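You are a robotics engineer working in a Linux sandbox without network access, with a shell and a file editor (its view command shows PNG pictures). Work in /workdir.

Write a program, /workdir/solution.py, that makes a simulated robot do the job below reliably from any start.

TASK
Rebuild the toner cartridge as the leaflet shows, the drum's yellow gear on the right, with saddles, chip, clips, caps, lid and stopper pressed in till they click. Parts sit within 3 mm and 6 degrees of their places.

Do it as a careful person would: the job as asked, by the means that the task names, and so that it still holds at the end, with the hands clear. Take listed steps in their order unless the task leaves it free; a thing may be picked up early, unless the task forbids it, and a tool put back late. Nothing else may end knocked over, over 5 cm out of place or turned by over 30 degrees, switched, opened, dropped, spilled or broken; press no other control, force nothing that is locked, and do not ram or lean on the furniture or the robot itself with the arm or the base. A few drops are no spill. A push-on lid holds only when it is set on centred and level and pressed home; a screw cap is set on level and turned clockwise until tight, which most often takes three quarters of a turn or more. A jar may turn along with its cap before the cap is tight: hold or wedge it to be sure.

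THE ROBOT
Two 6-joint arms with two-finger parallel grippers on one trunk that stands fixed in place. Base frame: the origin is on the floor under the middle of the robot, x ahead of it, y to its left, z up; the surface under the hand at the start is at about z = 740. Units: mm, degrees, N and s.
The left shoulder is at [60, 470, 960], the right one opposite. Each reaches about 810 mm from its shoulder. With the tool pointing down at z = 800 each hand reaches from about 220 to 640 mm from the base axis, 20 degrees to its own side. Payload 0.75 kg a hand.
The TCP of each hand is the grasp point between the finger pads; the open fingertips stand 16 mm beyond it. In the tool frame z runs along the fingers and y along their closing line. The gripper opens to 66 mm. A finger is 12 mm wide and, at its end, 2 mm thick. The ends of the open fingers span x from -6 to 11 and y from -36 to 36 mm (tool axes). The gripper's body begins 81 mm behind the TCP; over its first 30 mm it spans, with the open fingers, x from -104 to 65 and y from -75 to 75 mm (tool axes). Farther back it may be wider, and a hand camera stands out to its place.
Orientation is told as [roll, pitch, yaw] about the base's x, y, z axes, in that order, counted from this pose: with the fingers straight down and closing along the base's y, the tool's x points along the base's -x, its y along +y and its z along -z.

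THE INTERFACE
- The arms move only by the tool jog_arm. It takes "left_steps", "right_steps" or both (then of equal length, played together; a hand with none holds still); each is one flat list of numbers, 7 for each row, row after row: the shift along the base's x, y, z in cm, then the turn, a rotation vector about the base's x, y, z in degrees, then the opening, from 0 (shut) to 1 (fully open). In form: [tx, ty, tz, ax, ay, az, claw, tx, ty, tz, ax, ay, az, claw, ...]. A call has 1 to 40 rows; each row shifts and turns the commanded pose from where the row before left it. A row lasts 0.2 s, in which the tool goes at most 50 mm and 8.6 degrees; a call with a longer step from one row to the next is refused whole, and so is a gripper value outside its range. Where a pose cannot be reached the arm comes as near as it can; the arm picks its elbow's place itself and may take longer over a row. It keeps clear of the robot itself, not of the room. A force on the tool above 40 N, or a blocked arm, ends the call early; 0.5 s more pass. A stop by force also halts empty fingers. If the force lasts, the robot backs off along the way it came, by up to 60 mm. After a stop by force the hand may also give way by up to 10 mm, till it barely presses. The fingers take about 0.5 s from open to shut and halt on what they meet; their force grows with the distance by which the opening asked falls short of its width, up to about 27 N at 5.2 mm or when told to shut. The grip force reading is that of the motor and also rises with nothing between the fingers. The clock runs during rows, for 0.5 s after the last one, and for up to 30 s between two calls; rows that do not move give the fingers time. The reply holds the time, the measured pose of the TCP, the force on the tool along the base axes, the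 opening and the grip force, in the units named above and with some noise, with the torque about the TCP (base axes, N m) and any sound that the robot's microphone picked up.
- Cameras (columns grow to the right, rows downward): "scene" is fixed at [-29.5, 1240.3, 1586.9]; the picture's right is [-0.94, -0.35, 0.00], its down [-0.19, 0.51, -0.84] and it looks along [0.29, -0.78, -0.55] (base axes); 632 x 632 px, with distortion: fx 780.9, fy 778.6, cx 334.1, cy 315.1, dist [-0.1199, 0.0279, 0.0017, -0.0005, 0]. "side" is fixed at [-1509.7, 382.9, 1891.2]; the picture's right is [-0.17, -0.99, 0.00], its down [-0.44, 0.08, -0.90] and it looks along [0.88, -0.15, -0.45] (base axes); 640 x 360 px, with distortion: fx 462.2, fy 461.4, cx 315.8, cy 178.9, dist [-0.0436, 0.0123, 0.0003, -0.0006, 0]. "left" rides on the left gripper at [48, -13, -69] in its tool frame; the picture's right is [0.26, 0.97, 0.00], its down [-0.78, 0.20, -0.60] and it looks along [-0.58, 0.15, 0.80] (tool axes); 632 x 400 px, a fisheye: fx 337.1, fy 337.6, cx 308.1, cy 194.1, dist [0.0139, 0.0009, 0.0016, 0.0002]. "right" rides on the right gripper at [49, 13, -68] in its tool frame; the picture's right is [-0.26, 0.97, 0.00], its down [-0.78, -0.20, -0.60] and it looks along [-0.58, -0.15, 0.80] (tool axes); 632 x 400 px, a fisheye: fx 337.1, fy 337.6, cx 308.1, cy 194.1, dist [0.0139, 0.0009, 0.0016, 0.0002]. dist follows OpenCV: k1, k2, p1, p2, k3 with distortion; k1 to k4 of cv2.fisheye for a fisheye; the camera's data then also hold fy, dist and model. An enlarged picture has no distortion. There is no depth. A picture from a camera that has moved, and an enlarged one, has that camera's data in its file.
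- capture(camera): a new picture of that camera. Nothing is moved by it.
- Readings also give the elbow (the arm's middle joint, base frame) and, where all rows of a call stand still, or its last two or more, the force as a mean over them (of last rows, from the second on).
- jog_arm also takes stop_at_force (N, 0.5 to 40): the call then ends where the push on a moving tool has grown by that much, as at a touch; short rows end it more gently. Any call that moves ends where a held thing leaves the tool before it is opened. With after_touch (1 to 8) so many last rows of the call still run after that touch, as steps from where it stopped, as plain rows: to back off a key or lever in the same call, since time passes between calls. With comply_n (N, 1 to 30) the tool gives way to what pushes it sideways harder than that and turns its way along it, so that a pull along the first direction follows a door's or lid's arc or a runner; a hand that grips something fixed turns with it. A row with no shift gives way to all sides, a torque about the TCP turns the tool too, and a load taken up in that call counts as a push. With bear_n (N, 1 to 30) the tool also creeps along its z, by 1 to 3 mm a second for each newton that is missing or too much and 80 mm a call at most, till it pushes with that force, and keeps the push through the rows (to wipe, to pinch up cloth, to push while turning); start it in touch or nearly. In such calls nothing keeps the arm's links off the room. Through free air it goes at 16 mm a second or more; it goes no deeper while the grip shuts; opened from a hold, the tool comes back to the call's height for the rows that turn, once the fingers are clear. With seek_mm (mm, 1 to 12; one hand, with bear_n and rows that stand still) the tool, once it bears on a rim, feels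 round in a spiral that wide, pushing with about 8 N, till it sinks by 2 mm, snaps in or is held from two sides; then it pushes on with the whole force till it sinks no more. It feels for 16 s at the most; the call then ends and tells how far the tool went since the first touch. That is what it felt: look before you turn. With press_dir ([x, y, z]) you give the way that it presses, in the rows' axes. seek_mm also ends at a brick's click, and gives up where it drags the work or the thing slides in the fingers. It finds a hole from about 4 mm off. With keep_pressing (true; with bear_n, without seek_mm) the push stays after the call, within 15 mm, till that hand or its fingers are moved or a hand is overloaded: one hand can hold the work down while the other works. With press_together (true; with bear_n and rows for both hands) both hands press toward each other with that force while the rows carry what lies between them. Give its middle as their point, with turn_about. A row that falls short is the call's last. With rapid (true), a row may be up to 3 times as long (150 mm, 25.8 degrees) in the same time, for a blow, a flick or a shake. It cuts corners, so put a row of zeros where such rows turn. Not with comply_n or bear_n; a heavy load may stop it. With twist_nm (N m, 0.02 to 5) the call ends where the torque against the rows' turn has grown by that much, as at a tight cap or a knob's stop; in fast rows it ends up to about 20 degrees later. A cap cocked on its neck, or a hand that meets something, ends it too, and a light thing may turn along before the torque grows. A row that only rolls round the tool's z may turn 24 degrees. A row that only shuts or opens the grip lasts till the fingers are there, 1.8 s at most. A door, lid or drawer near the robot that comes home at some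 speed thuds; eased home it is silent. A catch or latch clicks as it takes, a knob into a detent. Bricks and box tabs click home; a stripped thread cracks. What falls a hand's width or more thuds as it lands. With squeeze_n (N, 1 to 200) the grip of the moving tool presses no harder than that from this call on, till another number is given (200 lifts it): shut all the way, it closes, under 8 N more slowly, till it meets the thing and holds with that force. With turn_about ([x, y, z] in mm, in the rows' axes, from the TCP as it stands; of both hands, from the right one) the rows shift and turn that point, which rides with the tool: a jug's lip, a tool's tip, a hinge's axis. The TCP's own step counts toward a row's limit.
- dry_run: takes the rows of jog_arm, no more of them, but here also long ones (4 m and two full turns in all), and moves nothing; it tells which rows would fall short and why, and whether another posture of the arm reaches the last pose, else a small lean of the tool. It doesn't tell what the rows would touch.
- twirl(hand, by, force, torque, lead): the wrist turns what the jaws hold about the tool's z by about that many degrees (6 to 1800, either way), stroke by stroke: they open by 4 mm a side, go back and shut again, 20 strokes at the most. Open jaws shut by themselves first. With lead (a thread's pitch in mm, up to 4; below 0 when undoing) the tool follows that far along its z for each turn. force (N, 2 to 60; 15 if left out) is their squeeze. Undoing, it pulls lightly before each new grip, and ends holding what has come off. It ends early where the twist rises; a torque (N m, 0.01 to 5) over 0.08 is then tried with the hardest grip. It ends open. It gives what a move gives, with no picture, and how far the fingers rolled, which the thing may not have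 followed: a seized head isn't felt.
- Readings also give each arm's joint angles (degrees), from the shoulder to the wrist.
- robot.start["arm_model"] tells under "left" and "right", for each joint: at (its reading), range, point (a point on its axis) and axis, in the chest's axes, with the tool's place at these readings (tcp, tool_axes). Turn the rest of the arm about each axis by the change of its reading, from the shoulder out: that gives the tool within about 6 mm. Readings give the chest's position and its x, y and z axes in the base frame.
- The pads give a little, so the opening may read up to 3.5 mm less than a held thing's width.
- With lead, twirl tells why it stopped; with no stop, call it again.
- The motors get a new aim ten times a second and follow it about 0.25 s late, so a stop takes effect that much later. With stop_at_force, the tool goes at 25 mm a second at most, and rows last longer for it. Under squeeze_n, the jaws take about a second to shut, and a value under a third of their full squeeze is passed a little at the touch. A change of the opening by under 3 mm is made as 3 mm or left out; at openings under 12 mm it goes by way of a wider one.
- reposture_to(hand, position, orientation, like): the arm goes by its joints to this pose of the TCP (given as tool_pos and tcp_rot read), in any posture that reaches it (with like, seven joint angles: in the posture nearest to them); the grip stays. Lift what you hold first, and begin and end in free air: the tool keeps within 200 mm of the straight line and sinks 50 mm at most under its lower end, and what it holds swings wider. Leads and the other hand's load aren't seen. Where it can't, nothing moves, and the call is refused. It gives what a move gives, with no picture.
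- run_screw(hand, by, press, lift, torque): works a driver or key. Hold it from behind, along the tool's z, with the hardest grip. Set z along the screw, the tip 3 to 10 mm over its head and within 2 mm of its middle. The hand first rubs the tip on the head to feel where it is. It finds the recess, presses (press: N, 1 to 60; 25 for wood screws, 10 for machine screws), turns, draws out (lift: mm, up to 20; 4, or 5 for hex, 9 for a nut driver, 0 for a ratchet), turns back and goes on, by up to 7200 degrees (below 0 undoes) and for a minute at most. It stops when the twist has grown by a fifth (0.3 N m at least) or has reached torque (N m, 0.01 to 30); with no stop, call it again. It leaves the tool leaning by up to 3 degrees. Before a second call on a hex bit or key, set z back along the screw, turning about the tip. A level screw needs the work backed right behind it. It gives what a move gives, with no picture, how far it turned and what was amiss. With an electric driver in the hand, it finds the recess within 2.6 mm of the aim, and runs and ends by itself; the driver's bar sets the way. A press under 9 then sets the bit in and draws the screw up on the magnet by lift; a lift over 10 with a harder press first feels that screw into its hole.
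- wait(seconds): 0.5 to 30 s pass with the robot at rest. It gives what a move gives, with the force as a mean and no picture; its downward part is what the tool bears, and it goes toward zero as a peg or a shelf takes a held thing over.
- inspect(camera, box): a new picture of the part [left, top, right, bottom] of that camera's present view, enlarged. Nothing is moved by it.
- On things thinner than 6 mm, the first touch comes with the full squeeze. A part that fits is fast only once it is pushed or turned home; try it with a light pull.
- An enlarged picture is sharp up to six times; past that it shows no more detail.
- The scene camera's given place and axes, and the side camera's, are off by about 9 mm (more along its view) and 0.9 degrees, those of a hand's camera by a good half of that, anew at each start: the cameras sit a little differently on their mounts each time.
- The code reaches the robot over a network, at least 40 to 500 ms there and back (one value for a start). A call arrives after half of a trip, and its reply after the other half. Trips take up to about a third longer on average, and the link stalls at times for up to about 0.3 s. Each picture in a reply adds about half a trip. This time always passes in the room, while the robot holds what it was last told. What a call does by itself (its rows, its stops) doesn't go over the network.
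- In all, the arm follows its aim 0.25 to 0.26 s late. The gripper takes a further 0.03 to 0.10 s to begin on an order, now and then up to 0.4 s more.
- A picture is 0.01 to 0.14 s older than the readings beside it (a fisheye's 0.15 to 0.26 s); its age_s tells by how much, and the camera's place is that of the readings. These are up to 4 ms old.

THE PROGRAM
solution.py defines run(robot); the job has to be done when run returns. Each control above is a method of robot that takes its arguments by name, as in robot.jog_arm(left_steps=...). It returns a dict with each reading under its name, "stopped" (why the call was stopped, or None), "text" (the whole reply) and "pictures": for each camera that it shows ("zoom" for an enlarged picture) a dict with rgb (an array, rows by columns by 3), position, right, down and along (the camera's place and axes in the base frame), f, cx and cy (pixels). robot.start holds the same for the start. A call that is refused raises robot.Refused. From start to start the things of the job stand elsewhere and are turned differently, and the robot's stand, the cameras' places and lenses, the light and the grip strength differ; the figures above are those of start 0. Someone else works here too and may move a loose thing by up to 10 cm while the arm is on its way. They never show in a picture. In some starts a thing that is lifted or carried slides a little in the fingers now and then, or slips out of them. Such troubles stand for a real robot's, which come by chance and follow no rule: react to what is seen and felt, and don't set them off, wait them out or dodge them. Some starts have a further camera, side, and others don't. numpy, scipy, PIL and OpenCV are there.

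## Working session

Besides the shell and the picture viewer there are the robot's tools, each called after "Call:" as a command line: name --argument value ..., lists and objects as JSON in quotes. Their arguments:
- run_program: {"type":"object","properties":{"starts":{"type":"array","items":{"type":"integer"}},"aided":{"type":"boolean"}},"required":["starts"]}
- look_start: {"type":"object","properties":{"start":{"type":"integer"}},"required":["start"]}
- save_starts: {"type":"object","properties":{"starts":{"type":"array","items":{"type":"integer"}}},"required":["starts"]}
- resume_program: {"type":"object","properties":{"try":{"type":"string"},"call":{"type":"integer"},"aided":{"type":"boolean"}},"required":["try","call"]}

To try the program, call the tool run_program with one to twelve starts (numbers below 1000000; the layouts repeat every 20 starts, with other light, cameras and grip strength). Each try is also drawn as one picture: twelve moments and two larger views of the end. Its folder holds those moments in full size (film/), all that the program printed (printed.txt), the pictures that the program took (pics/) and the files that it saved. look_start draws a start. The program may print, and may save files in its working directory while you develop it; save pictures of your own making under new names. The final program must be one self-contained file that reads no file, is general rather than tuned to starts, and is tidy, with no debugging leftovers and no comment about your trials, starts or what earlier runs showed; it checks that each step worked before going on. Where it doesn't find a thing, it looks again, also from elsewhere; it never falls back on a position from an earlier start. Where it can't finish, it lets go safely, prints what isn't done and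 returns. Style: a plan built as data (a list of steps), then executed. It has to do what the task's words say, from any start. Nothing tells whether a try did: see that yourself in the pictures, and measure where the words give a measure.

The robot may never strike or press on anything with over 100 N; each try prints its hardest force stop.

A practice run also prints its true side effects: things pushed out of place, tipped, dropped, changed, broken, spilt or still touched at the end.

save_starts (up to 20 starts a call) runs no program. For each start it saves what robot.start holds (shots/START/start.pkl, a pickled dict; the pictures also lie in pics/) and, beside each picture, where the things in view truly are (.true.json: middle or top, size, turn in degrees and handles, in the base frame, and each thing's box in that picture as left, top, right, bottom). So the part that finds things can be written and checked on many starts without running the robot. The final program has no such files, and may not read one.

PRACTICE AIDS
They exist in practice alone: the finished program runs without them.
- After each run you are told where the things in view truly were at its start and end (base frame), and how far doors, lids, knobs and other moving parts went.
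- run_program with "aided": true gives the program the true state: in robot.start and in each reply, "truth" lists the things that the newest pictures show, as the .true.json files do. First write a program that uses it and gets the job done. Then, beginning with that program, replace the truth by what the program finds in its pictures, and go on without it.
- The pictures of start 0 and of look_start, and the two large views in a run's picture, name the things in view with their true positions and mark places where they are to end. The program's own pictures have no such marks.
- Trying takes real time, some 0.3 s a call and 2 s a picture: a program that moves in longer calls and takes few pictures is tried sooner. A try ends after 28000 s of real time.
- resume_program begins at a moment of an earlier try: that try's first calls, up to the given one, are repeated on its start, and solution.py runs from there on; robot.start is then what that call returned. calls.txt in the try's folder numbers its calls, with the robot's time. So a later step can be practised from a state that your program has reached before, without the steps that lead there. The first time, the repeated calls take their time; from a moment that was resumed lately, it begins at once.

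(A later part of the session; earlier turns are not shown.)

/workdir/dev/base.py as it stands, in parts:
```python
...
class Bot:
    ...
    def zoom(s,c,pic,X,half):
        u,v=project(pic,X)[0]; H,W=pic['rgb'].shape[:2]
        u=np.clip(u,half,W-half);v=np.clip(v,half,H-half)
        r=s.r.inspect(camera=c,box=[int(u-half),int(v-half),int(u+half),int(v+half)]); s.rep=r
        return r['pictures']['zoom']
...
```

Call:
run_program --starts '[200,201,202,203,204,205,206,207,208,209]'

```text
start 200: the program ran to its end; ended at 3294 s after 1042 calls; force stops 0; side effects: none; picture: runs/075_start200/film.png
truly, at the start (base frame, mm): cartridge shell middle [531.0, 76.0, 763.0], turned -92.0 degrees; charge roller middle [326.0, 401.0, 762.0], turned -108.0 degrees; toner auger middle [376.0, 385.0, 763.0], turned -108.0 degrees; developer roller middle [425.0, 369.0, 763.0], turned -108.0 degrees; imaging drum middle [577.0, 350.0, 752.0], turned 63.0 degrees; drum wiper middle [333.0, -227.0, 746.0], turned 117.0 degrees; drum cover middle [602.0, -261.0, 745.0], turned 90.0 degrees; white roller saddle middle [334.0, 178.0, 746.0], turned -5.0 degrees; wiper clip middle [405.0, 7.0, 746.0], turned -111.0 degrees; bearing cap middle [306.0, 88.0, 746.0], turned 177.0 degrees; blue roller saddle middle [407.0, 72.0, 746.0], turned -115.0 degrees; wiper clip middle [271.0, -43.0, 746.0], turned -70.0 degrees; bearing cap middle [294.0, 14.0, 746.0], turned -168.0 degrees; counter chip middle [406.0, 145.0, 744.0], turned 63.0 degrees; hopper lid middle [494.0, -241.0, 750.0], turned -86.0 degrees; hopper stopper middle [363.0, 7.0, 750.0], turned 155.0 degrees
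truly, at the end (base frame, mm): cartridge shell middle [396.0, 4.0, 763.0], turned -91.0 degrees; charge roller middle [377.0, 4.0, 756.0], turned 89.0 degrees; toner auger middle [444.0, 4.0, 756.0], turned -90.0 degrees; developer roller middle [409.0, 5.0, 767.0], turned -90.0 degrees; imaging drum middle [388.0, 4.0, 772.0], turned -91.0 degrees; drum wiper middle [362.0, 5.0, 776.0], turned -91.0 degrees; drum cover middle [397.0, 5.0, 790.0], turned 89.0 degrees; white roller saddle middle [378.0, 112.0, 751.0], turned -90.0 degrees; wiper clip middle [358.0, 116.0, 779.0], turned -120.0 degrees; bearing cap middle [398.0, 131.0, 790.0], turned 90.0 degrees; blue roller saddle middle [376.0, -104.0, 751.0], turned 89.0 degrees; wiper clip middle [356.0, -108.0, 779.0], turned -148.0 degrees; bearing cap middle [396.0, -124.0, 790.0], turned -91.0 degrees; counter chip middle [337.0, 74.0, 755.0], turned -91.0 degrees; hopper lid middle [444.0, 3.0, 777.0], turned -91.0 degrees; hopper stopper middle [444.0, -82.0, 781.0], turned 59.0 degrees
fit the chip: the shell is not where it was
The cartridge is rebuilt.

start 201: the program ran to its end; ended at 2962 s after 904 calls; force stops 0; side effects: none; picture: runs/075_start201/film.png
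truly, at the start (base frame, mm): cartridge shell middle [498.0, -10.0, 763.0], turned -89.0 degrees; charge roller middle [386.0, 292.0, 762.0], turned -82.0 degrees; toner auger middle [438.0, 299.0, 763.0], turned -82.0 degrees; developer roller middle [490.0, 306.0, 763.0], turned -82.0 degrees; imaging drum middle [541.0, 313.0, 768.0], turned -82.0 degrees; drum wiper middle [330.0, -389.0, 746.0], turned -79.0 degrees; drum cover middle [593.0, -388.0, 745.0], turned -127.0 degrees; white roller saddle middle [337.0, 136.0, 746.0], turned 143.0 degrees; wiper clip middle [398.0, -5.0, 746.0], turned -85.0 degrees; bearing cap middle [215.0, 45.0, 746.0], turned 151.0 degrees; blue roller saddle middle [305.0, -8.0, 746.0], turned 21.0 degrees; wiper clip middle [233.0, -78.0, 746.0], turned 23.0 degrees; bearing cap middle [319.0, -149.0, 746.0], turned -71.0 degrees; counter chip middle [359.0, 77.0, 744.0], turned 129.0 degrees; hopper lid middle [410.0, -310.0, 750.0], turned -90.0 degrees; hopper stopper middle [387.0, -133.0, 750.0], turned 106.0 degrees
truly, at the end (base frame, mm): cartridge shell middle [393.0, -3.0, 763.0], turned -91.0 degrees; charge roller middle [375.0, -3.0, 756.0], turned 89.0 degrees; toner auger middle [442.0, -5.0, 756.0], turned 89.0 degrees; developer roller middle [407.0, -3.0, 767.0], turned 89.0 degrees; imaging drum middle [386.0, -3.0, 772.0], turned -91.0 degrees; drum wiper middle [359.0, -2.0, 776.0], turned -92.0 degrees; drum cover middle [395.0, -3.0, 790.0], turned -91.0 degrees; white roller saddle middle [378.0, 105.0, 751.0], turned -92.0 degrees; wiper clip middle [358.0, 110.0, 779.0], turned -71.0 degrees; bearing cap middle [391.0, -131.0, 790.0], turned -91.0 degrees; blue roller saddle middle [372.0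, -111.0, 751.0], turned 89.0 degrees; wiper clip middle [352.0, -114.0, 779.0], turned -1.0 degrees; bearing cap middle [398.0, 124.0, 790.0], turned -91.0 degrees; counter chip middle [336.0, 68.0, 755.0], turned -92.0 degrees; hopper lid middle [442.0, -5.0, 777.0], turned -92.0 degrees; hopper stopper middle [440.0, -90.0, 781.0], turned 13.0 degrees
The cartridge is rebuilt.

start 202: the program ran to its end; ended at 3820 s after 1091 calls; force stops 0; side effects: none; picture: runs/075_start202/film.png
truly, at the start (base frame, mm): cartridge shell middle [539.0, -137.0, 763.0], turned -107.0 degrees; charge roller middle [437.0, 168.0, 762.0], turned -83.0 degrees; toner auger middle [489.0, 174.0, 763.0], turned -83.0 degrees; developer roller middle [540.0, 180.0, 763.0], turned -83.0 degrees; imaging drum middle [635.0, 256.0, 752.0], turned -58.0 degrees; drum wiper middle [327.0, -387.0, 746.0], turned 87.0 degrees; drum cover middle [659.0, -421.0, 745.0], turned 28.0 degrees; white roller saddle middle [331.0, 6.0, 746.0], turned 166.0 degrees; wiper clip middle [352.0, -107.0, 746.0], turned 167.0 degrees; bearing cap middle [311.0, -93.0, 746.0], turned -7.0 degrees; blue roller saddle middle [401.0, -32.0, 747.0], turned -80.0 degrees; wiper clip middle [392.0, -230.0, 746.0], turned 140.0 degrees; bearing cap middle [340.0, -163.0, 746.0], turned -7.0 degrees; counter chip middle [395.0, -87.0, 744.0], turned 68.0 degrees; hopper lid middle [446.0, -470.0, 750.0], turned -83.0 degrees; hopper stopper middle [379.0, -360.0, 750.0], turned -96.0 degrees
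truly, at the end (base frame, mm): cartridge shell middle [385.0, -70.0, 763.0], turned -85.0 degrees; charge roller middle [367.0, -72.0, 756.0], turned 95.0 degrees; toner auger middle [433.0, -65.0, 756.0], turned -85.0 degrees; developer roller middle [398.0, -69.0, 767.0], turned -85.0 degrees; imaging drum middle [378.0, -71.0, 772.0], turned -85.0 degrees; drum wiper middle [351.0, -73.0, 776.0], turned -85.0 degrees; drum cover middle [387.0, -70.0, 790.0], turned 95.0 degrees; white roller saddle middle [358.0, 37.0, 751.0], turned -85.0 degrees; wiper clip middle [356.0, -184.0, 779.0], turned 93.0 degrees; bearing cap middle [396.0, -197.0, 790.0], turned -86.0 degrees; blue roller saddle middle [375.0, -179.0, 751.0], turned 95.0 degrees; wiper clip middle [338.0, 39.0, 779.0], turned 138.0 degrees; bearing cap middle [376.0, 58.0, 790.0], turned -86.0 degrees; counter chip middle [320.0, -5.0, 755.0], turned 94.0 degrees; hopper lid middle [434.0, -66.0, 777.0], turned -86.0 degrees; hopper stopper middle [440.0, -151.0, 781.0], turned 171.0 degrees
fit the blue saddle: the blue saddle does not click home
The cartridge is rebuilt.

start 203: the program ran to its end; ended at 3191 s after 973 calls; force stops 0; side effects: none; picture: runs/075_start203/film.png
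truly, at the start (base frame, mm): cartridge shell middle [531.0, 5.0, 763.0], turned -87.0 degrees; charge roller middle [461.0, 291.0, 762.0], turned -70.0 degrees; toner auger middle [510.0, 309.0, 763.0], turned -70.0 degrees; developer roller middle [559.0, 326.0, 763.0], turned -70.0 degrees; imaging drum middle [608.0, 344.0, 768.0], turned -70.0 degrees; drum wiper middle [404.0, -422.0, 746.0], turned 106.0 degrees; drum cover middle [693.0, -428.0, 745.0], turned 119.0 degrees; white roller saddle middle [353.0, 20.0, 746.0], turned -63.0 degrees; wiper clip middle [403.0, -64.0, 746.0], turned -89.0 degrees; bearing cap middle [314.0, 129.0, 746.0], turned -42.0 degrees; blue roller saddle middle [428.0, 136.0, 747.0], turned -103.0 degrees; wiper clip middle [419.0, -100.0, 746.0], turned -146.0 degrees; bearing cap middle [363.0, -97.0, 746.0], turned -8.0 degrees; counter chip middle [389.0, 31.0, 751.0], turned -97.0 degrees; hopper lid middle [510.0, -310.0, 750.0], turned -90.0 degrees; hopper stopper middle [442.0, -266.0, 750.0], turned 72.0 degrees
truly, at the end (base frame, mm): cartridge shell middle [415.0, -4.0, 763.0], turned -89.0 degrees; charge roller middle [396.0, -5.0, 756.0], turned 91.0 degrees; toner auger middle [463.0, -3.0, 756.0], turned 91.0 degrees; developer roller middle [428.0, -3.0, 767.0], turned 91.0 degrees; imaging drum middle [407.0, -4.0, 772.0], turned -89.0 degrees; drum wiper middle [380.0, -4.0, 776.0], turned -89.0 degrees; drum cover middle [416.0, -4.0, 790.0], turned -89.0 degrees; white roller saddle middle [395.0, 104.0, 751.0], turned -89.0 degrees; wiper clip middle [377.0, -116.0, 779.0], turned -166.0 degrees; bearing cap middle [417.0, -131.0, 790.0], turned -90.0 degrees; blue roller saddle middle [397.0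, -112.0, 751.0], turned -89.0 degrees; wiper clip middle [375.0, 108.0, 779.0], turned -25.0 degrees; bearing cap middle [414.0, 124.0, 790.0], turned -89.0 degrees; counter chip middle [354.0, 66.0, 755.0], turned -89.0 degrees; hopper lid middle [463.0, -3.0, 777.0], turned -89.0 degrees; hopper stopper middle [464.0, -88.0, 781.0], turned -120.0 degrees
The cartridge is rebuilt.

start 204: the program ran to its end; ended at 3577 s after 1019 calls; force stops 0; side effects: none; picture: runs/075_start204/film.png
truly, at the start (base frame, mm): cartridge shell middle [548.0, -11.0, 763.0], turned -90.0 degrees; charge roller middle [445.0, 256.0, 762.0], turned -69.0 degrees; toner auger middle [494.0, 274.0, 763.0], turned -69.0 degrees; developer roller middle [543.0, 292.0, 763.0], turned -69.0 degrees; imaging drum middle [591.0, 311.0, 768.0], turned -69.0 degrees; drum wiper middle [421.0, -317.0, 746.0], turned -96.0 degrees; drum cover middle [704.0, -394.0, 745.0], turned -138.0 degrees; white roller saddle middle [430.0, 85.0, 746.0], turned -15.0 degrees; wiper clip middle [425.0, -26.0, 746.0], turned -22.0 degrees; bearing cap middle [344.0, 110.0, 746.0], turned -43.0 degrees; blue roller saddle middle [388.0, 33.0, 746.0], turned -7.0 degrees; wiper clip middle [445.0, -107.0, 746.0], turned 63.0 degrees; bearing cap middle [394.0, -104.0, 746.0], turned -85.0 degrees; counter chip middle [372.0, -11.0, 744.0], turned -129.0 degrees; hopper lid middle [497.0, -297.0, 750.0], turned 84.0 degrees; hopper stopper middle [354.0, -185.0, 750.0], turned -89.0 degrees
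truly, at the end (base frame, mm): cartridge shell middle [410.0, -3.0, 763.0], turned -90.0 degrees; charge roller middle [392.0, -3.0, 756.0], turned 90.0 degrees; toner auger middle [459.0, -2.0, 756.0], turned 90.0 degrees; developer roller middle [424.0, -2.0, 767.0], turned 90.0 degrees; imaging drum middle [403.0, -3.0, 772.0], turned -90.0 degrees; drum wiper middle [376.0, -2.0, 776.0], turned -91.0 degrees; drum cover middle [412.0, -2.0, 790.0], turned -90.0 degrees; white roller saddle middle [393.0, 105.0, 751.0], turned -90.0 degrees; wiper clip middle [373.0, 109.0, 779.0], turned -15.0 degrees; bearing cap middle [412.0, 125.0, 790.0], turned 90.0 degrees; blue roller saddle middle [391.0, -111.0, 751.0], turned 89.0 degrees; wiper clip middle [371.0, -115.0, 779.0], turned -14.0 degrees; bearing cap middle [410.0, -130.0, 790.0], turned 89.0 degrees; counter chip middle [351.0, 67.0, 755.0], turned 90.0 degrees; hopper lid middle [459.0, -3.0, 777.0], turned -90.0 degrees; hopper stopper middle [458.0, -88.0, 781.0], turned 76.0 degrees
The cartridge is rebuilt.

start 205: the program ran to its end; ended at 3040 s after 968 calls; force stops 0; side effects: none; picture: runs/075_start205/film.png
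truly, at the start (base frame, mm): cartridge shell middle [464.0, -23.0, 763.0], turned -84.0 degrees; charge roller middle [371.0, 257.0, 762.0], turned -86.0 degrees; toner auger middle [423.0, 261.0, 763.0], turned -86.0 degrees; developer roller middle [474.0, 264.0, 763.0], turned -86.0 degrees; imaging drum middle [526.0, 268.0, 768.0], turned -86.0 degrees; drum wiper middle [334.0, -360.0, 746.0], turned -90.0 degrees; drum cover middle [542.0, -318.0, 745.0], turned -111.0 degrees; white roller saddle middle [271.0, 96.0, 746.0], turned -162.0 degrees; wiper clip middle [349.0, -80.0, 746.0], turned -97.0 degrees; bearing cap middle [271.0, 5.0, 746.0], turned -54.0 degrees; blue roller saddle middle [291.0, -42.0, 746.0], turned -87.0 degrees; wiper clip middle [411.0, -184.0, 746.0], turned 174.0 degrees; bearing cap middle [329.0, -166.0, 746.0], turned 94.0 degrees; counter chip middle [355.0, 37.0, 744.0], turned -174.0 degrees; hopper lid middle [390.0, -378.0, 750.0], turned -93.0 degrees; hopper stopper middle [282.0, -107.0, 750.0], turned -51.0 degrees
truly, at the end (base frame, mm): cartridge shell middle [394.0, -13.0, 763.0], turned -90.0 degrees; charge roller middle [375.0, -12.0, 756.0], turned 90.0 degrees; toner auger middle [442.0, -12.0, 756.0], turned 90.0 degrees; developer roller middle [408.0, -14.0, 767.0], turned 90.0 degrees; imaging drum middle [386.0, -13.0, 772.0], turned -90.0 degrees; drum wiper middle [359.0, -13.0, 776.0], turned -90.0 degrees; drum cover middle [395.0, -12.0, 790.0], turned 90.0 degrees; white roller saddle middle [376.0, 95.0, 751.0], turned -90.0 degrees; wiper clip middle [356.0, 99.0, 779.0], turned -106.0 degrees; bearing cap middle [395.0, 115.0, 790.0], turned 90.0 degrees; blue roller saddle middle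 [375.0, -121.0, 751.0], turned 90.0 degrees; wiper clip middle [355.0, -125.0, 779.0], turned 109.0 degrees; bearing cap middle [395.0, -140.0, 790.0], turned -90.0 degrees; counter chip middle [334.0, 57.0, 755.0], turned 90.0 degrees; hopper lid middle [442.0, -13.0, 777.0], turned -90.0 degrees; hopper stopper middle [442.0, -98.0, 781.0], turned -149.0 degrees
fit the blue saddle: the blue saddle is not where it was
The cartridge is rebuilt.

start 206: the program ran to its end; ended at 3035 s after 917 calls; force stops 0; side effects: none; picture: runs/075_start206/film.png
truly, at the start (base frame, mm): cartridge shell middle [520.0, -105.0, 763.0], turned -86.0 degrees; charge roller middle [358.0, 265.0, 762.0], turned -119.0 degrees; toner auger middle [403.0, 240.0, 763.0], turned -119.0 degrees; developer roller middle [448.0, 214.0, 763.0], turned -119.0 degrees; imaging drum middle [494.0, 189.0, 768.0], turned -119.0 degrees; drum wiper middle [340.0, -514.0, 746.0], turned -58.0 degrees; drum cover middle [589.0, -422.0, 745.0], turned 85.0 degrees; white roller saddle middle [389.0, 16.0, 746.0], turned 137.0 degrees; wiper clip middle [408.0, -189.0, 746.0], turned 62.0 degrees; bearing cap middle [304.0, -5.0, 746.0], turned -75.0 degrees; blue roller saddle middle [405.0, -100.0, 747.0], turned -66.0 degrees; wiper clip middle [391.0, -263.0, 746.0], turned 98.0 degrees; bearing cap middle [328.0, -138.0, 746.0], turned -164.0 degrees; counter chip middle [410.0, -151.0, 751.0], turned -65.0 degrees; hopper lid middle [487.0, -394.0, 750.0], turned -89.0 degrees; hopper stopper middle [274.0, -291.0, 750.0], turned 113.0 degrees
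truly, at the end (base frame, mm): cartridge shell middle [407.0, -75.0, 763.0], turned -91.0 degrees; charge roller middle [389.0, -75.0, 756.0], turned 89.0 degrees; toner auger middle [456.0, -76.0, 756.0], turned 89.0 degrees; developer roller middle [421.0, -77.0, 767.0], turned 89.0 degrees; imaging drum middle [400.0, -75.0, 772.0], turned -91.0 degrees; drum wiper middle [374.0, -74.0, 776.0], turned -91.0 degrees; drum cover middle [409.0, -75.0, 790.0], turned 89.0 degrees; white roller saddle middle [391.0, 33.0, 751.0], turned -91.0 degrees; wiper clip middle [371.0, 37.0, 779.0], turned 57.0 degrees; bearing cap middle [406.0, -203.0, 790.0], turned -91.0 degrees; blue roller saddle middle [387.0, -183.0, 751.0], turned -92.0 degrees; wiper clip middle [367.0, -187.0, 779.0], turned 30.0 degrees; bearing cap middle [411.0, 52.0, 790.0], turned -91.0 degrees; counter chip middle [349.0, -4.0, 755.0], turned -91.0 degrees; hopper lid middle [456.0, -76.0, 777.0], turned -91.0 degrees; hopper stopper middle [454.0, -161.0, 781.0], turned 120.0 degrees
The cartridge is rebuilt.

start 207: the program ran to its end; ended at 3298 s after 958 calls; force stops 0; side effects: none; picture: runs/075_start207/film.png
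truly, at the start (base frame, mm): cartridge shell middle [494.0, 40.0, 763.0], turned -90.0 degrees; charge roller middle [378.0, 335.0, 762.0], turned -76.0 degrees; toner auger middle [429.0, 348.0, 763.0], turned -76.0 degrees; developer roller middle [479.0, 360.0, 763.0], turned -76.0 degrees; imaging drum middle [646.0, 413.0, 752.0], turned -76.0 degrees; drum wiper middle [629.0, -275.0, 746.0], turned -101.0 degrees; drum cover middle [513.0, -287.0, 745.0], turned -95.0 degrees; white roller saddle middle [268.0, 106.0, 746.0], turned 26.0 degrees; wiper clip middle [383.0, -22.0, 746.0], turned 160.0 degrees; bearing cap middle [317.0, 53.0, 746.0], turned 54.0 degrees; blue roller saddle middle [338.0, 144.0, 746.0], turned 51.0 degrees; wiper clip middle [329.0, -34.0, 746.0], turned -36.0 degrees; bearing cap middle [382.0, -77.0, 746.0], turned 106.0 degrees; counter chip middle [386.0, 140.0, 744.0], turned 94.0 degrees; hopper lid middle [417.0, -246.0, 750.0], turned 83.0 degrees; hopper stopper middle [331.0, -164.0, 750.0], turned -88.0 degrees
truly, at the end (base frame, mm): cartridge shell middle [392.0, 32.0, 763.0], turned -89.0 degrees; charge roller middle [374.0, 31.0, 756.0], turned -89.0 degrees; toner auger middle [441.0, 34.0, 756.0], turned 91.0 degrees; developer roller middle [406.0, 32.0, 767.0], turned -89.0 degrees; imaging drum middle [385.0, 32.0, 772.0], turned -89.0 degrees; drum wiper middle [358.0, 32.0, 776.0], turned -89.0 degrees; drum cover middle [392.0, 33.0, 790.0], turned 91.0 degrees; wiper clip middle [352.0, 144.0, 779.0], turned 119.0 degrees; bearing cap middle [391.0, 160.0, 790.0], turned -89.0 degrees; blue roller saddle middle [375.0, -76.0, 751.0], turned 91.0 degrees; wiper clip middle [355.0, -80.0, 779.0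], turned -118.0 degrees; bearing cap middle [395.0, -95.0, 790.0], turned -89.0 degrees; counter chip middle [331.0, 101.0, 755.0], turned 91.0 degrees; hopper lid middle [440.0, 33.0, 777.0], turned -89.0 degrees; hopper stopper middle [442.0, -52.0, 781.0], turned 67.0 degrees; roller rest middle [456.0, 354.0, 754.0], turned -76.0 degrees
The cartridge is rebuilt.

start 208: the program ran to its end; ended at 3558 s after 974 calls; force stops 0; side effects: none; picture: runs/075_start208/film.png
truly, at the start (base frame, mm): cartridge shell middle [553.0, -36.0, 763.0], turned -101.0 degrees; charge roller middle [444.0, 242.0, 762.0], turned -76.0 degrees; toner auger middle [494.0, 255.0, 763.0], turned -76.0 degrees; developer roller middle [545.0, 268.0, 763.0], turned -76.0 degrees; imaging drum middle [595.0, 281.0, 768.0], turned -76.0 degrees; drum wiper middle [357.0, -391.0, 746.0], turned -116.0 degrees; drum cover middle [650.0, -392.0, 745.0], turned -32.0 degrees; white roller saddle middle [302.0, 160.0, 746.0], turned 89.0 degrees; wiper clip middle [423.0, -83.0, 746.0], turned 166.0 degrees; bearing cap middle [303.0, 10.0, 746.0], turned -44.0 degrees; blue roller saddle middle [401.0, -18.0, 746.0], turned 24.0 degrees; wiper clip middle [337.0, -228.0, 746.0], turned 104.0 degrees; bearing cap middle [299.0, -99.0, 746.0], turned -126.0 degrees; counter chip middle [381.0, -86.0, 744.0], turned 132.0 degrees; hopper lid middle [460.0, -360.0, 750.0], turned -90.0 degrees; hopper stopper middle [320.0, -160.0, 750.0], turned 107.0 degrees
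truly, at the end (base frame, mm): cartridge shell middle [391.0, -8.0, 763.0], turned -89.0 degrees; charge roller middle [373.0, -10.0, 756.0], turned 91.0 degrees; toner auger middle [440.0, -8.0, 756.0], turned 91.0 degrees; developer roller middle [404.0, -8.0, 767.0], turned 91.0 degrees; imaging drum middle [383.0, -8.0, 772.0], turned -89.0 degrees; drum wiper middle [357.0, -9.0, 776.0], turned -89.0 degrees; drum cover middle [393.0, -8.0, 790.0], turned 91.0 degrees; wiper clip middle [354.0, -121.0, 779.0], turned 85.0 degrees; bearing cap middle [390.0, 119.0, 790.0], turned -89.0 degrees; blue roller saddle middle [374.0, -117.0, 751.0], turned 90.0 degrees; wiper clip middle [351.0, 103.0, 779.0], turned -37.0 degrees; bearing cap middle [394.0, -136.0, 790.0], turned -89.0 degrees; counter chip middle [330.0, 61.0, 755.0], turned -88.0 degrees; hopper lid middle [439.0, -8.0, 777.0], turned -89.0 degrees; hopper stopper middle [441.0, -93.0, 781.0], turned 15.0 degrees; roller rest middle [521.0, 262.0, 754.0], turned -76.0 degrees
fit the clip: the clip sits askew in the fingers
The cartridge is rebuilt.

start 209: the program ran to its end; ended at 3055 s after 957 calls; force stops 0; side effects: none; picture: runs/075_start209/film.png
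truly, at the start (base frame, mm): cartridge shell middle [554.0, -23.0, 763.0], turned -85.0 degrees; charge roller middle [423.0, 253.0, 762.0], turned -80.0 degrees; toner auger middle [474.0, 262.0, 763.0], turned -80.0 degrees; developer roller middle [525.0, 272.0, 763.0], turned -80.0 degrees; imaging drum middle [577.0, 281.0, 768.0], turned -80.0 degrees; drum wiper middle [363.0, -389.0, 746.0], turned 101.0 degrees; drum cover middle [563.0, -355.0, 745.0], turned -74.0 degrees; white roller saddle middle [304.0, -51.0, 746.0], turned -94.0 degrees; wiper clip middle [351.0, -126.0, 746.0], turned 172.0 degrees; bearing cap middle [390.0, -4.0, 746.0], turned 175.0 degrees; blue roller saddle middle [431.0, 65.0, 746.0], turned 22.0 degrees; wiper clip middle [344.0, -186.0, 746.0], turned -178.0 degrees; bearing cap middle [285.0, -134.0, 746.0], turned -41.0 degrees; counter chip middle [373.0, -73.0, 744.0], turned 175.0 degrees; hopper lid middle [450.0, -309.0, 750.0], turned -90.0 degrees; hopper stopper middle [296.0, -325.0, 750.0], turned -164.0 degrees
truly, at the end (base frame, mm): cartridge shell middle [397.0, -13.0, 763.0], turned -89.0 degrees; charge roller middle [378.0, -14.0, 756.0], turned 91.0 degrees; toner auger middle [446.0, -12.0, 756.0], turned 91.0 degrees; developer roller middle [410.0, -13.0, 767.0], turned 90.0 degrees; imaging drum middle [389.0, -13.0, 772.0], turned -89.0 degrees; drum wiper middle [363.0, -13.0, 776.0], turned -89.0 degrees; drum cover middle [398.0, -14.0, 790.0], turned -90.0 degrees; white roller saddle middle [377.0, 95.0, 751.0], turned -89.0 degrees; wiper clip middle [359.0, -125.0, 779.0], turned 107.0 degrees; bearing cap middle [399.0, -140.0, 790.0], turned -89.0 degrees; blue roller saddle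 middle [379.0, -121.0, 751.0], turned 90.0 degrees; wiper clip middle [357.0, 99.0, 779.0], turned 46.0 degrees; bearing cap middle [397.0, 115.0, 790.0], turned -89.0 degrees; counter chip middle [337.0, 57.0, 755.0], turned -90.0 degrees; hopper lid middle [445.0, -12.0, 777.0], turned -89.0 degrees; hopper stopper middle [446.0, -97.0, 781.0], turned 62.0 degrees
The cartridge is rebuilt.
```

```bash
cd /workdir; ls runs/075_start202 runs/075_start202/film; ls runs/075_start202/pics | wc -l; cat dev/pics.py; grep -n "def latched" -A12 dev/src/*.py; sed -n 135,275p dev/src/80_hands.py
```

```text
runs/075_start202:
calls.txt
film
film.png
pics
printed.txt
solution.py

runs/075_start202/film:
00_0s.png
01_74s.png
02_167s.png
03_347s.png
04_569s.png
05_877s.png
06_1279s.png
07_1581s.png
08_1964s.png
09_2552s.png
10_3135s.png
11_3820s.png
626
import glob,os,sys
from PIL import Image,ImageDraw
run,lo,hi=sys.argv[1],int(sys.argv[2]),int(sys.argv[3]); num=lambda f:int(os.path.basename(f).split('_')[0])
fs=[f for f in sorted(glob.glob('/workdir/runs/%s/pics/*zoom.png'%run),key=num) if lo<=num(f)<=hi][:48]
cols,s=(8,220) if len(fs)>15 else (5,350)
W=Image.new('RGB',(cols*s,((len(fs)+cols-1)//cols)*s))
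for k,f in enumerate(fs):
    im=Image.open(f).convert('RGB'); im.thumbnail((s,s)); ImageDraw.Draw(im).text((2,2),str(num(f)),fill=(255,0,255)); W.paste(im,(k%cols*s,k//cols*s))
W.save('/workdir/dev/m.png')
dev/src/60_rig.py:33:    def latched(self, part=None):
dev/src/60_rig.py-34-        """Whether the fitted parts that click, and this one, have all been heard to, and none to come out since."""
dev/src/60_rig.py-35-        due = sum(other.push > 0 and (other.fitted or other is part) for other in self.parts)
dev/src/60_rig.py-36-        return self.sounds.count('snap') - self.sounds.count('pop') >= due
dev/src/60_rig.py-37-
dev/src/60_rig.py-38-    def things(self, but=()):
dev/src/60_rig.py-39-        """The bodies of all that has been found, held things too. What is fitted counts as part of the shell."""
dev/src/60_rig.py-40-        for arm in self.arms:
dev/src/60_rig.py-41-            if arm.held:
dev/src/60_rig.py-42-                arm.held.pose = arm.tool @ inv(arm.grasp)
dev/src/60_rig.py-43-        return [p.body for p in [self.shell, self.rack, *self.parts] if p.pose is not None and not p.fitted and p not in but]
dev/src/60_rig.py-44-
dev/src/60_rig.py-45-    def obstacles(self, but=()):
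            pose, _ = best_fit(shell._replace(pose=pose), beside, [shot], 2.5)
        return pose

    def watch(self, part, eyes, model_of):
        """Look at a part at the shell from these arms, and fit the shell and a model of the part to their shots.
        A second camera is tied to the first by the shell or, where the first shows too little of that, by the part.
        Sets the shell's pose as the first camera has it; returns the part's pose and the share of its edges found."""
        def tied(shell):
            for shot in sum(groups[1:], []):
                shot.camera = shell @ inv(seen[1]) @ eyes[1].tool @ eyes[1].mount
            model = model_of(sum(groups, []) if part.kind.long else [group[-1] for group in groups])
            return fit_all([Model(self.shell.solid, shell, STANDING), model], sum(groups, []), 2, loose=True)

        self.things()
        around = bounds(part.solid, part.pose, 14 if part.kind.long else 36)
        groups = [[self.shoot(eye, around), *self.close_ups(eye, part)] for eye in eyes]
        seen = [self.shell_near(group[0]) for group in groups]
        LOG('    shell', *[step_between(self.shell.pose, pose) for pose in seen])
        DUMP('shell', [('shell', group[0], self.shell.pose, pose) for group, pose in zip(groups, seen)])
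        (pose, found), result = tied(seen[0])
        if len(eyes) > 1 and result[1] < 0.55:
            guesses = slide(part.solid, [part.pose], groups[1][0], 8, unit(part.middle - groups[1][0].eye))
            shown, _ = best_fit(Model(part.solid, part.pose, (5, 5, 5, 1, 1, 1)), guesses, groups[1], 3)
            other = tied(shift(apply(part.pose - shown, part.solid.middle)) @ seen[0])
            LOG('    retied', found, result[1], other[0][1], other[1][1], step_between(pose, other[0][0]))
            if min(other[0][1], other[1][1]) > 0.58:
                (pose, found), result = other
        LOG('    joint', found, result[1], step_between(self.shell.pose, pose))
        if found < 0.4:
            raise Trouble('the shell is not where it was')
        self.shell.pose = pose
        return result

    def watch_held(self, arm, eyes):
        pose, found = self.watch(arm.held, eyes, partial(self.in_hand, arm))
        if found < 0.35:
            raise Trouble('the %s cannot be made out in the hand' % arm.held.name)
        arm.grasp = inv(pose) @ arm.tool

    def observer(self, arm, part):
        """Bring the other arm's camera to watch the part from another side, both ends of a long one.
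        Returns a list of that arm, empty if it finds no such view."""
        self.things()
        across = np.eye(3) - part.kind.long * np.outer(part.pose[:3, 0], part.pose[:3, 0])
        own = unit((part.middle - (arm.tool @ arm.mount)[:3, 3]) @ across)

        def alike(other, poses):
            return 2 * (unit((part.middle - (poses @ other.mount)[:, :3, 3]) @ across) @ own) ** 2

        if part.kind.long:
            ends = np.concatenate([grid_over(end, 18, 18) for end in apply(part.pose, part.ends)])
            other = self.face([arm.twin], ends, (260, 320), (15, 30, 45), [part, self.shell], alike, 1)
        else:
            skin = apply(part.pose, thinned(part.solid.skin, 24))
            other = self.face([arm.twin], skin, (170, 230, 290), (15, 30, 45, 58), [part], alike, 0.8)
        LOG('    observer', other is not None, other and self.share_seen(other, other.tool, 66, ends, [part, self.shell]) if part.kind.long else '', alike(other, other.tool[None]) if other else '')
        return [other] if other else []

    def insert(self, part, transfer):
        """Bring the held part to its seat, press it home if it is one that clicks, and let go."""
        arm, entry, drop = transfer.arm, part.entry, part.drop
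        seat = shift(-Z * drop) @ inv(self.place) @ transfer.end
        sunk = (1.5, 1.5, min(entry - 2.5, 0.6 * entry)) if part.push else (np.inf, np.inf, (entry + drop) / 2)
        self.shell.sure = False

        def above(height, aside=(0, 0)):
            return self.shell.pose @ shift(*aside, height) @ seat @ arm.grasp

        def miss():
            return apply(inv(self.shell.pose) @ arm.tool @ inv(arm.grasp), part.ends) - apply(seat, part.ends)

        def check_room():
            if not self.has_room(arm, above(1 if part.push else drop + 4)):
                raise Trouble('the %s sits askew in the fingers' % part.name)

        self.travel(arm, above(LIFT + drop))
        try:
            self.watch_held(arm, [arm])
        except Trouble:
            self.watch_held(arm, [arm] + self.observer(arm, part))
        check_room()
        self.move(arm, above(entry + 11), 6)
        eyes = [arm] + self.observer(arm, part)
        for aside in TRIES:
            self.watch_held(arm, eyes)
            check_room()
            arm.approach(above(entry + 3.5, aside), -Z, apply(inv(arm.grasp), part.ends), 0.8 if part.kind.long else 0.6)
            lead = arm.aim - arm.angles
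            arm.advance(-Z * (miss()[:, 2].mean() - (entry - 3 if part.push else drop - 0.5)))
            LOG('  down', aside, miss().ravel())
            if part.push:
                self.press(arm, part, lead, lambda: miss()[:, 2].max() > 0.75 * entry)
                LOG('  pressed', self.latched(part), miss().ravel())
            elif miss()[:, 2].mean() > drop + 1:
                arm.advance(-Z * min(miss()[:, 2].mean() - drop, 4))
            arm.relax()
            if part.push and self.latched(part):
                self.shell.pose = self.shell.pose @ shift(*miss().mean(0)[:2], 0)
                break
            self.watch_held(arm, eyes)
            LOG('  rests', miss().ravel())
            if (np.abs(miss()) < sunk).all():
                break
            self.move(arm, shift(Z * (entry + 11 - miss()[:, 2].min())) @ arm.tool, 4)
        else:
            raise Trouble('the %s does not go into its place' % part.name)
        self.release(arm, part, transfer.width)
        if not part.push and not self.seated(part, eyes) and not self.seated(part, self.onlookers(part)):
            raise Trouble('the %s has not sunk into its seat' % part.name)
        self.mark(part, True)

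    def onlookers(self, part):
        """Bring both cameras to where they see a part in the shell from above; a list of the arms that got there."""
        self.withdraw()
        arm = self.find_shell()
        return [arm] + self.observer(arm, part)

    def seated(self, part, eyes):
        """Whether a part that was only laid in has sunk into its seat at both ends."""
        seat, middle = part.seat, apply(part.seat, part.solid.middle)

        def lying(shots):
            model = Model(part.solid, self.shell.pose @ seat, (2, 2, 2, 3, 3, 3))
            raised = [self.shell.pose @ moved_about(seat, middle, np.r_[0, 0, (a + b) / 2, 0, np.degrees((a - b) / 250), 0])
                      for a, b in product((0, part.entry / 2, part.entry), repeat=2) if a or b]
            return model._replace(pose=best_fit(model, raised, shots, 3)[0])

        part.pose = self.shell.pose @ seat
        part.pose, found = self.watch(part, eyes, lying)
        LOG('  seated', found, (apply(inv(self.shell.pose) @ part.pose, part.ends) - apply(seat, part.ends)).ravel())
        part.sure = found > 0.5
        return part.sure and self.in_seat(part)

    def in_seat(self, part):
        """Whether a part, as it was just seen, lies the right way round in its seat."""
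        pose = inv(self.shell.pose) @ part.pose
        misses = (apply(pose @ same, part.ends) - apply(part.seat, part.ends) for same in part.kind.same)
        return part.kind.alike(pose, part.seat) and any((np.c_[miss, -miss[:, :2]] < 3).all() for miss in misses)

    def search_shell(self, part):
        """Look with both cameras for a part that lies in or on the shell, at any height and tilt; whether it is there.
```

View /workdir/runs/075_start202/film.png

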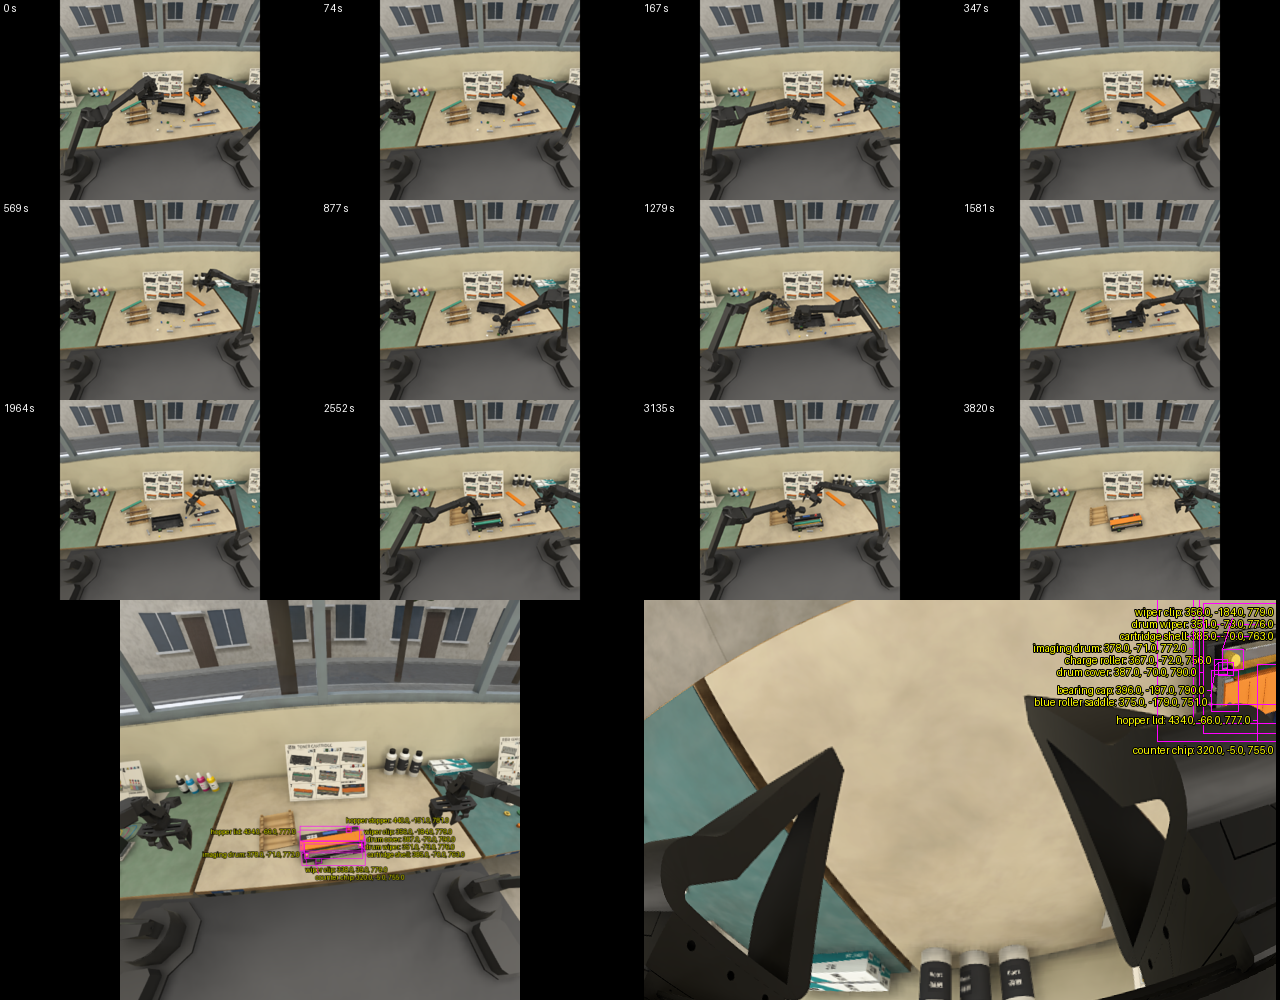

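```bash
cd /workdir; awk '$2>1150 && $2<1900' runs/075_start202/calls.txt | sed -n '1p;$p'; python3 dev/pics.py 075_start202 $(awk '$2>1230' runs/075_start202/calls.txt | head -1 | cut -d' ' -f1) $(awk '$2>1900' runs/075_start202/calls.txt | head -1 | cut -d' ' -f1)
```

```text
272 1151.0 s jog_arm
498 1899.9 s jog_arm
```

View /workdir/dev/m.png

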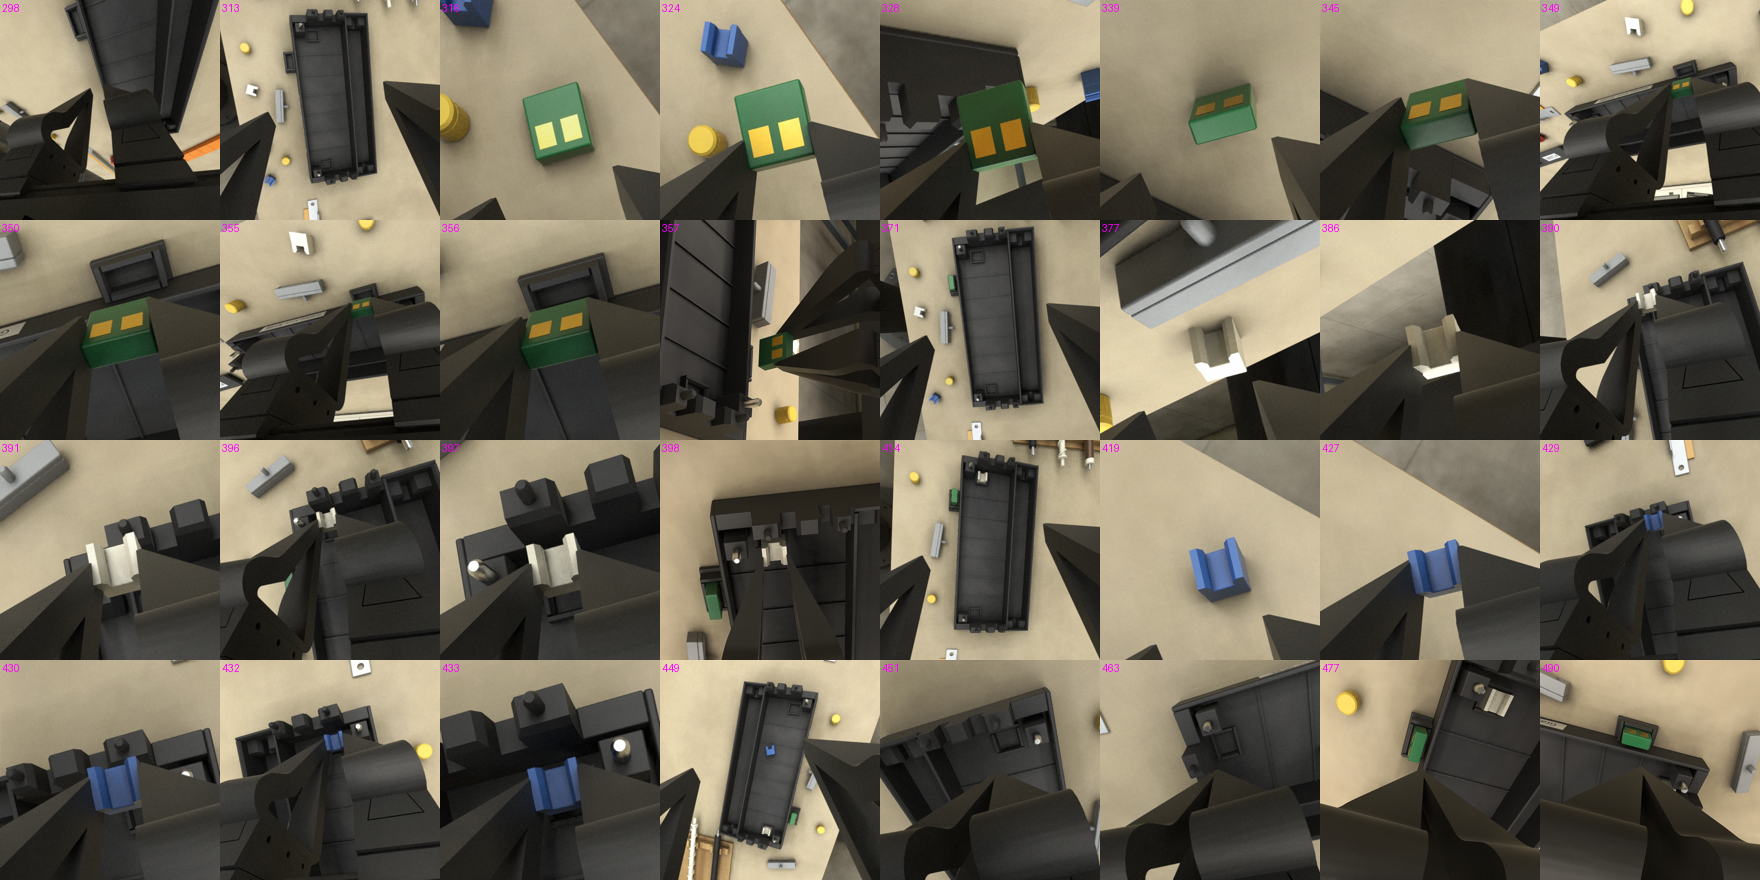

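```bash
cd /workdir; sed -n 430,450p runs/075_start202/calls.txt | tr '\n' ';'; python3 dev/pics.py 075_start202 495 600; cp dev/m.png dev/m1.png; python3 - <<'E'
import glob,os
from PIL import Image,ImageDraw
num=lambda f:int(os.path.basename(f).split('_')[0])
W=Image.new('RGB',(8*220,4*220))
for r,run in enumerate(('075_start207','075_start208')):
    fs=[f for f in sorted(glob.glob('/workdir/runs/%s/pics/*zoom.png'%run),key=num) if num(f)>215]
    # pictures around the saddles
    for k,f in enumerate(fs[14:62:3]):
        im=Image.open(f).convert('RGB'); im.thumbnail((220,220)); ImageDraw.Draw(im).text((2,2),run[-3:]+':'+str(num(f)),fill=(255,0,255)); W.paste(im,(k%8*220,(2*r+k//8)*220))
W.save('/workdir/dev/m2.png')
E
```

```text
430 1666.5 s jog_arm;431 1668.1 s jog_arm;432 1669.6 s jog_arm;433 1671.2 s jog_arm;434 1676.0 s jog_arm;435 1682.4 s jog_arm;436 1682.9 s inspect;437 1688.0 s jog_arm;438 1690.9 s jog_arm;439 1693.1 s jog_arm;440 1694.7 s jog_arm;441 1696.2 s jog_arm;442 1697.8 s jog_arm;443 1699.3 s jog_arm;444 1700.9 s jog_arm;445 1702.5 s jog_arm;446 1707.3 s jog_arm;447 1714.3 s jog_arm;448 1714.7 s inspect;449 1719.8 s jog_arm;450 1722.0 s jog_arm;
```

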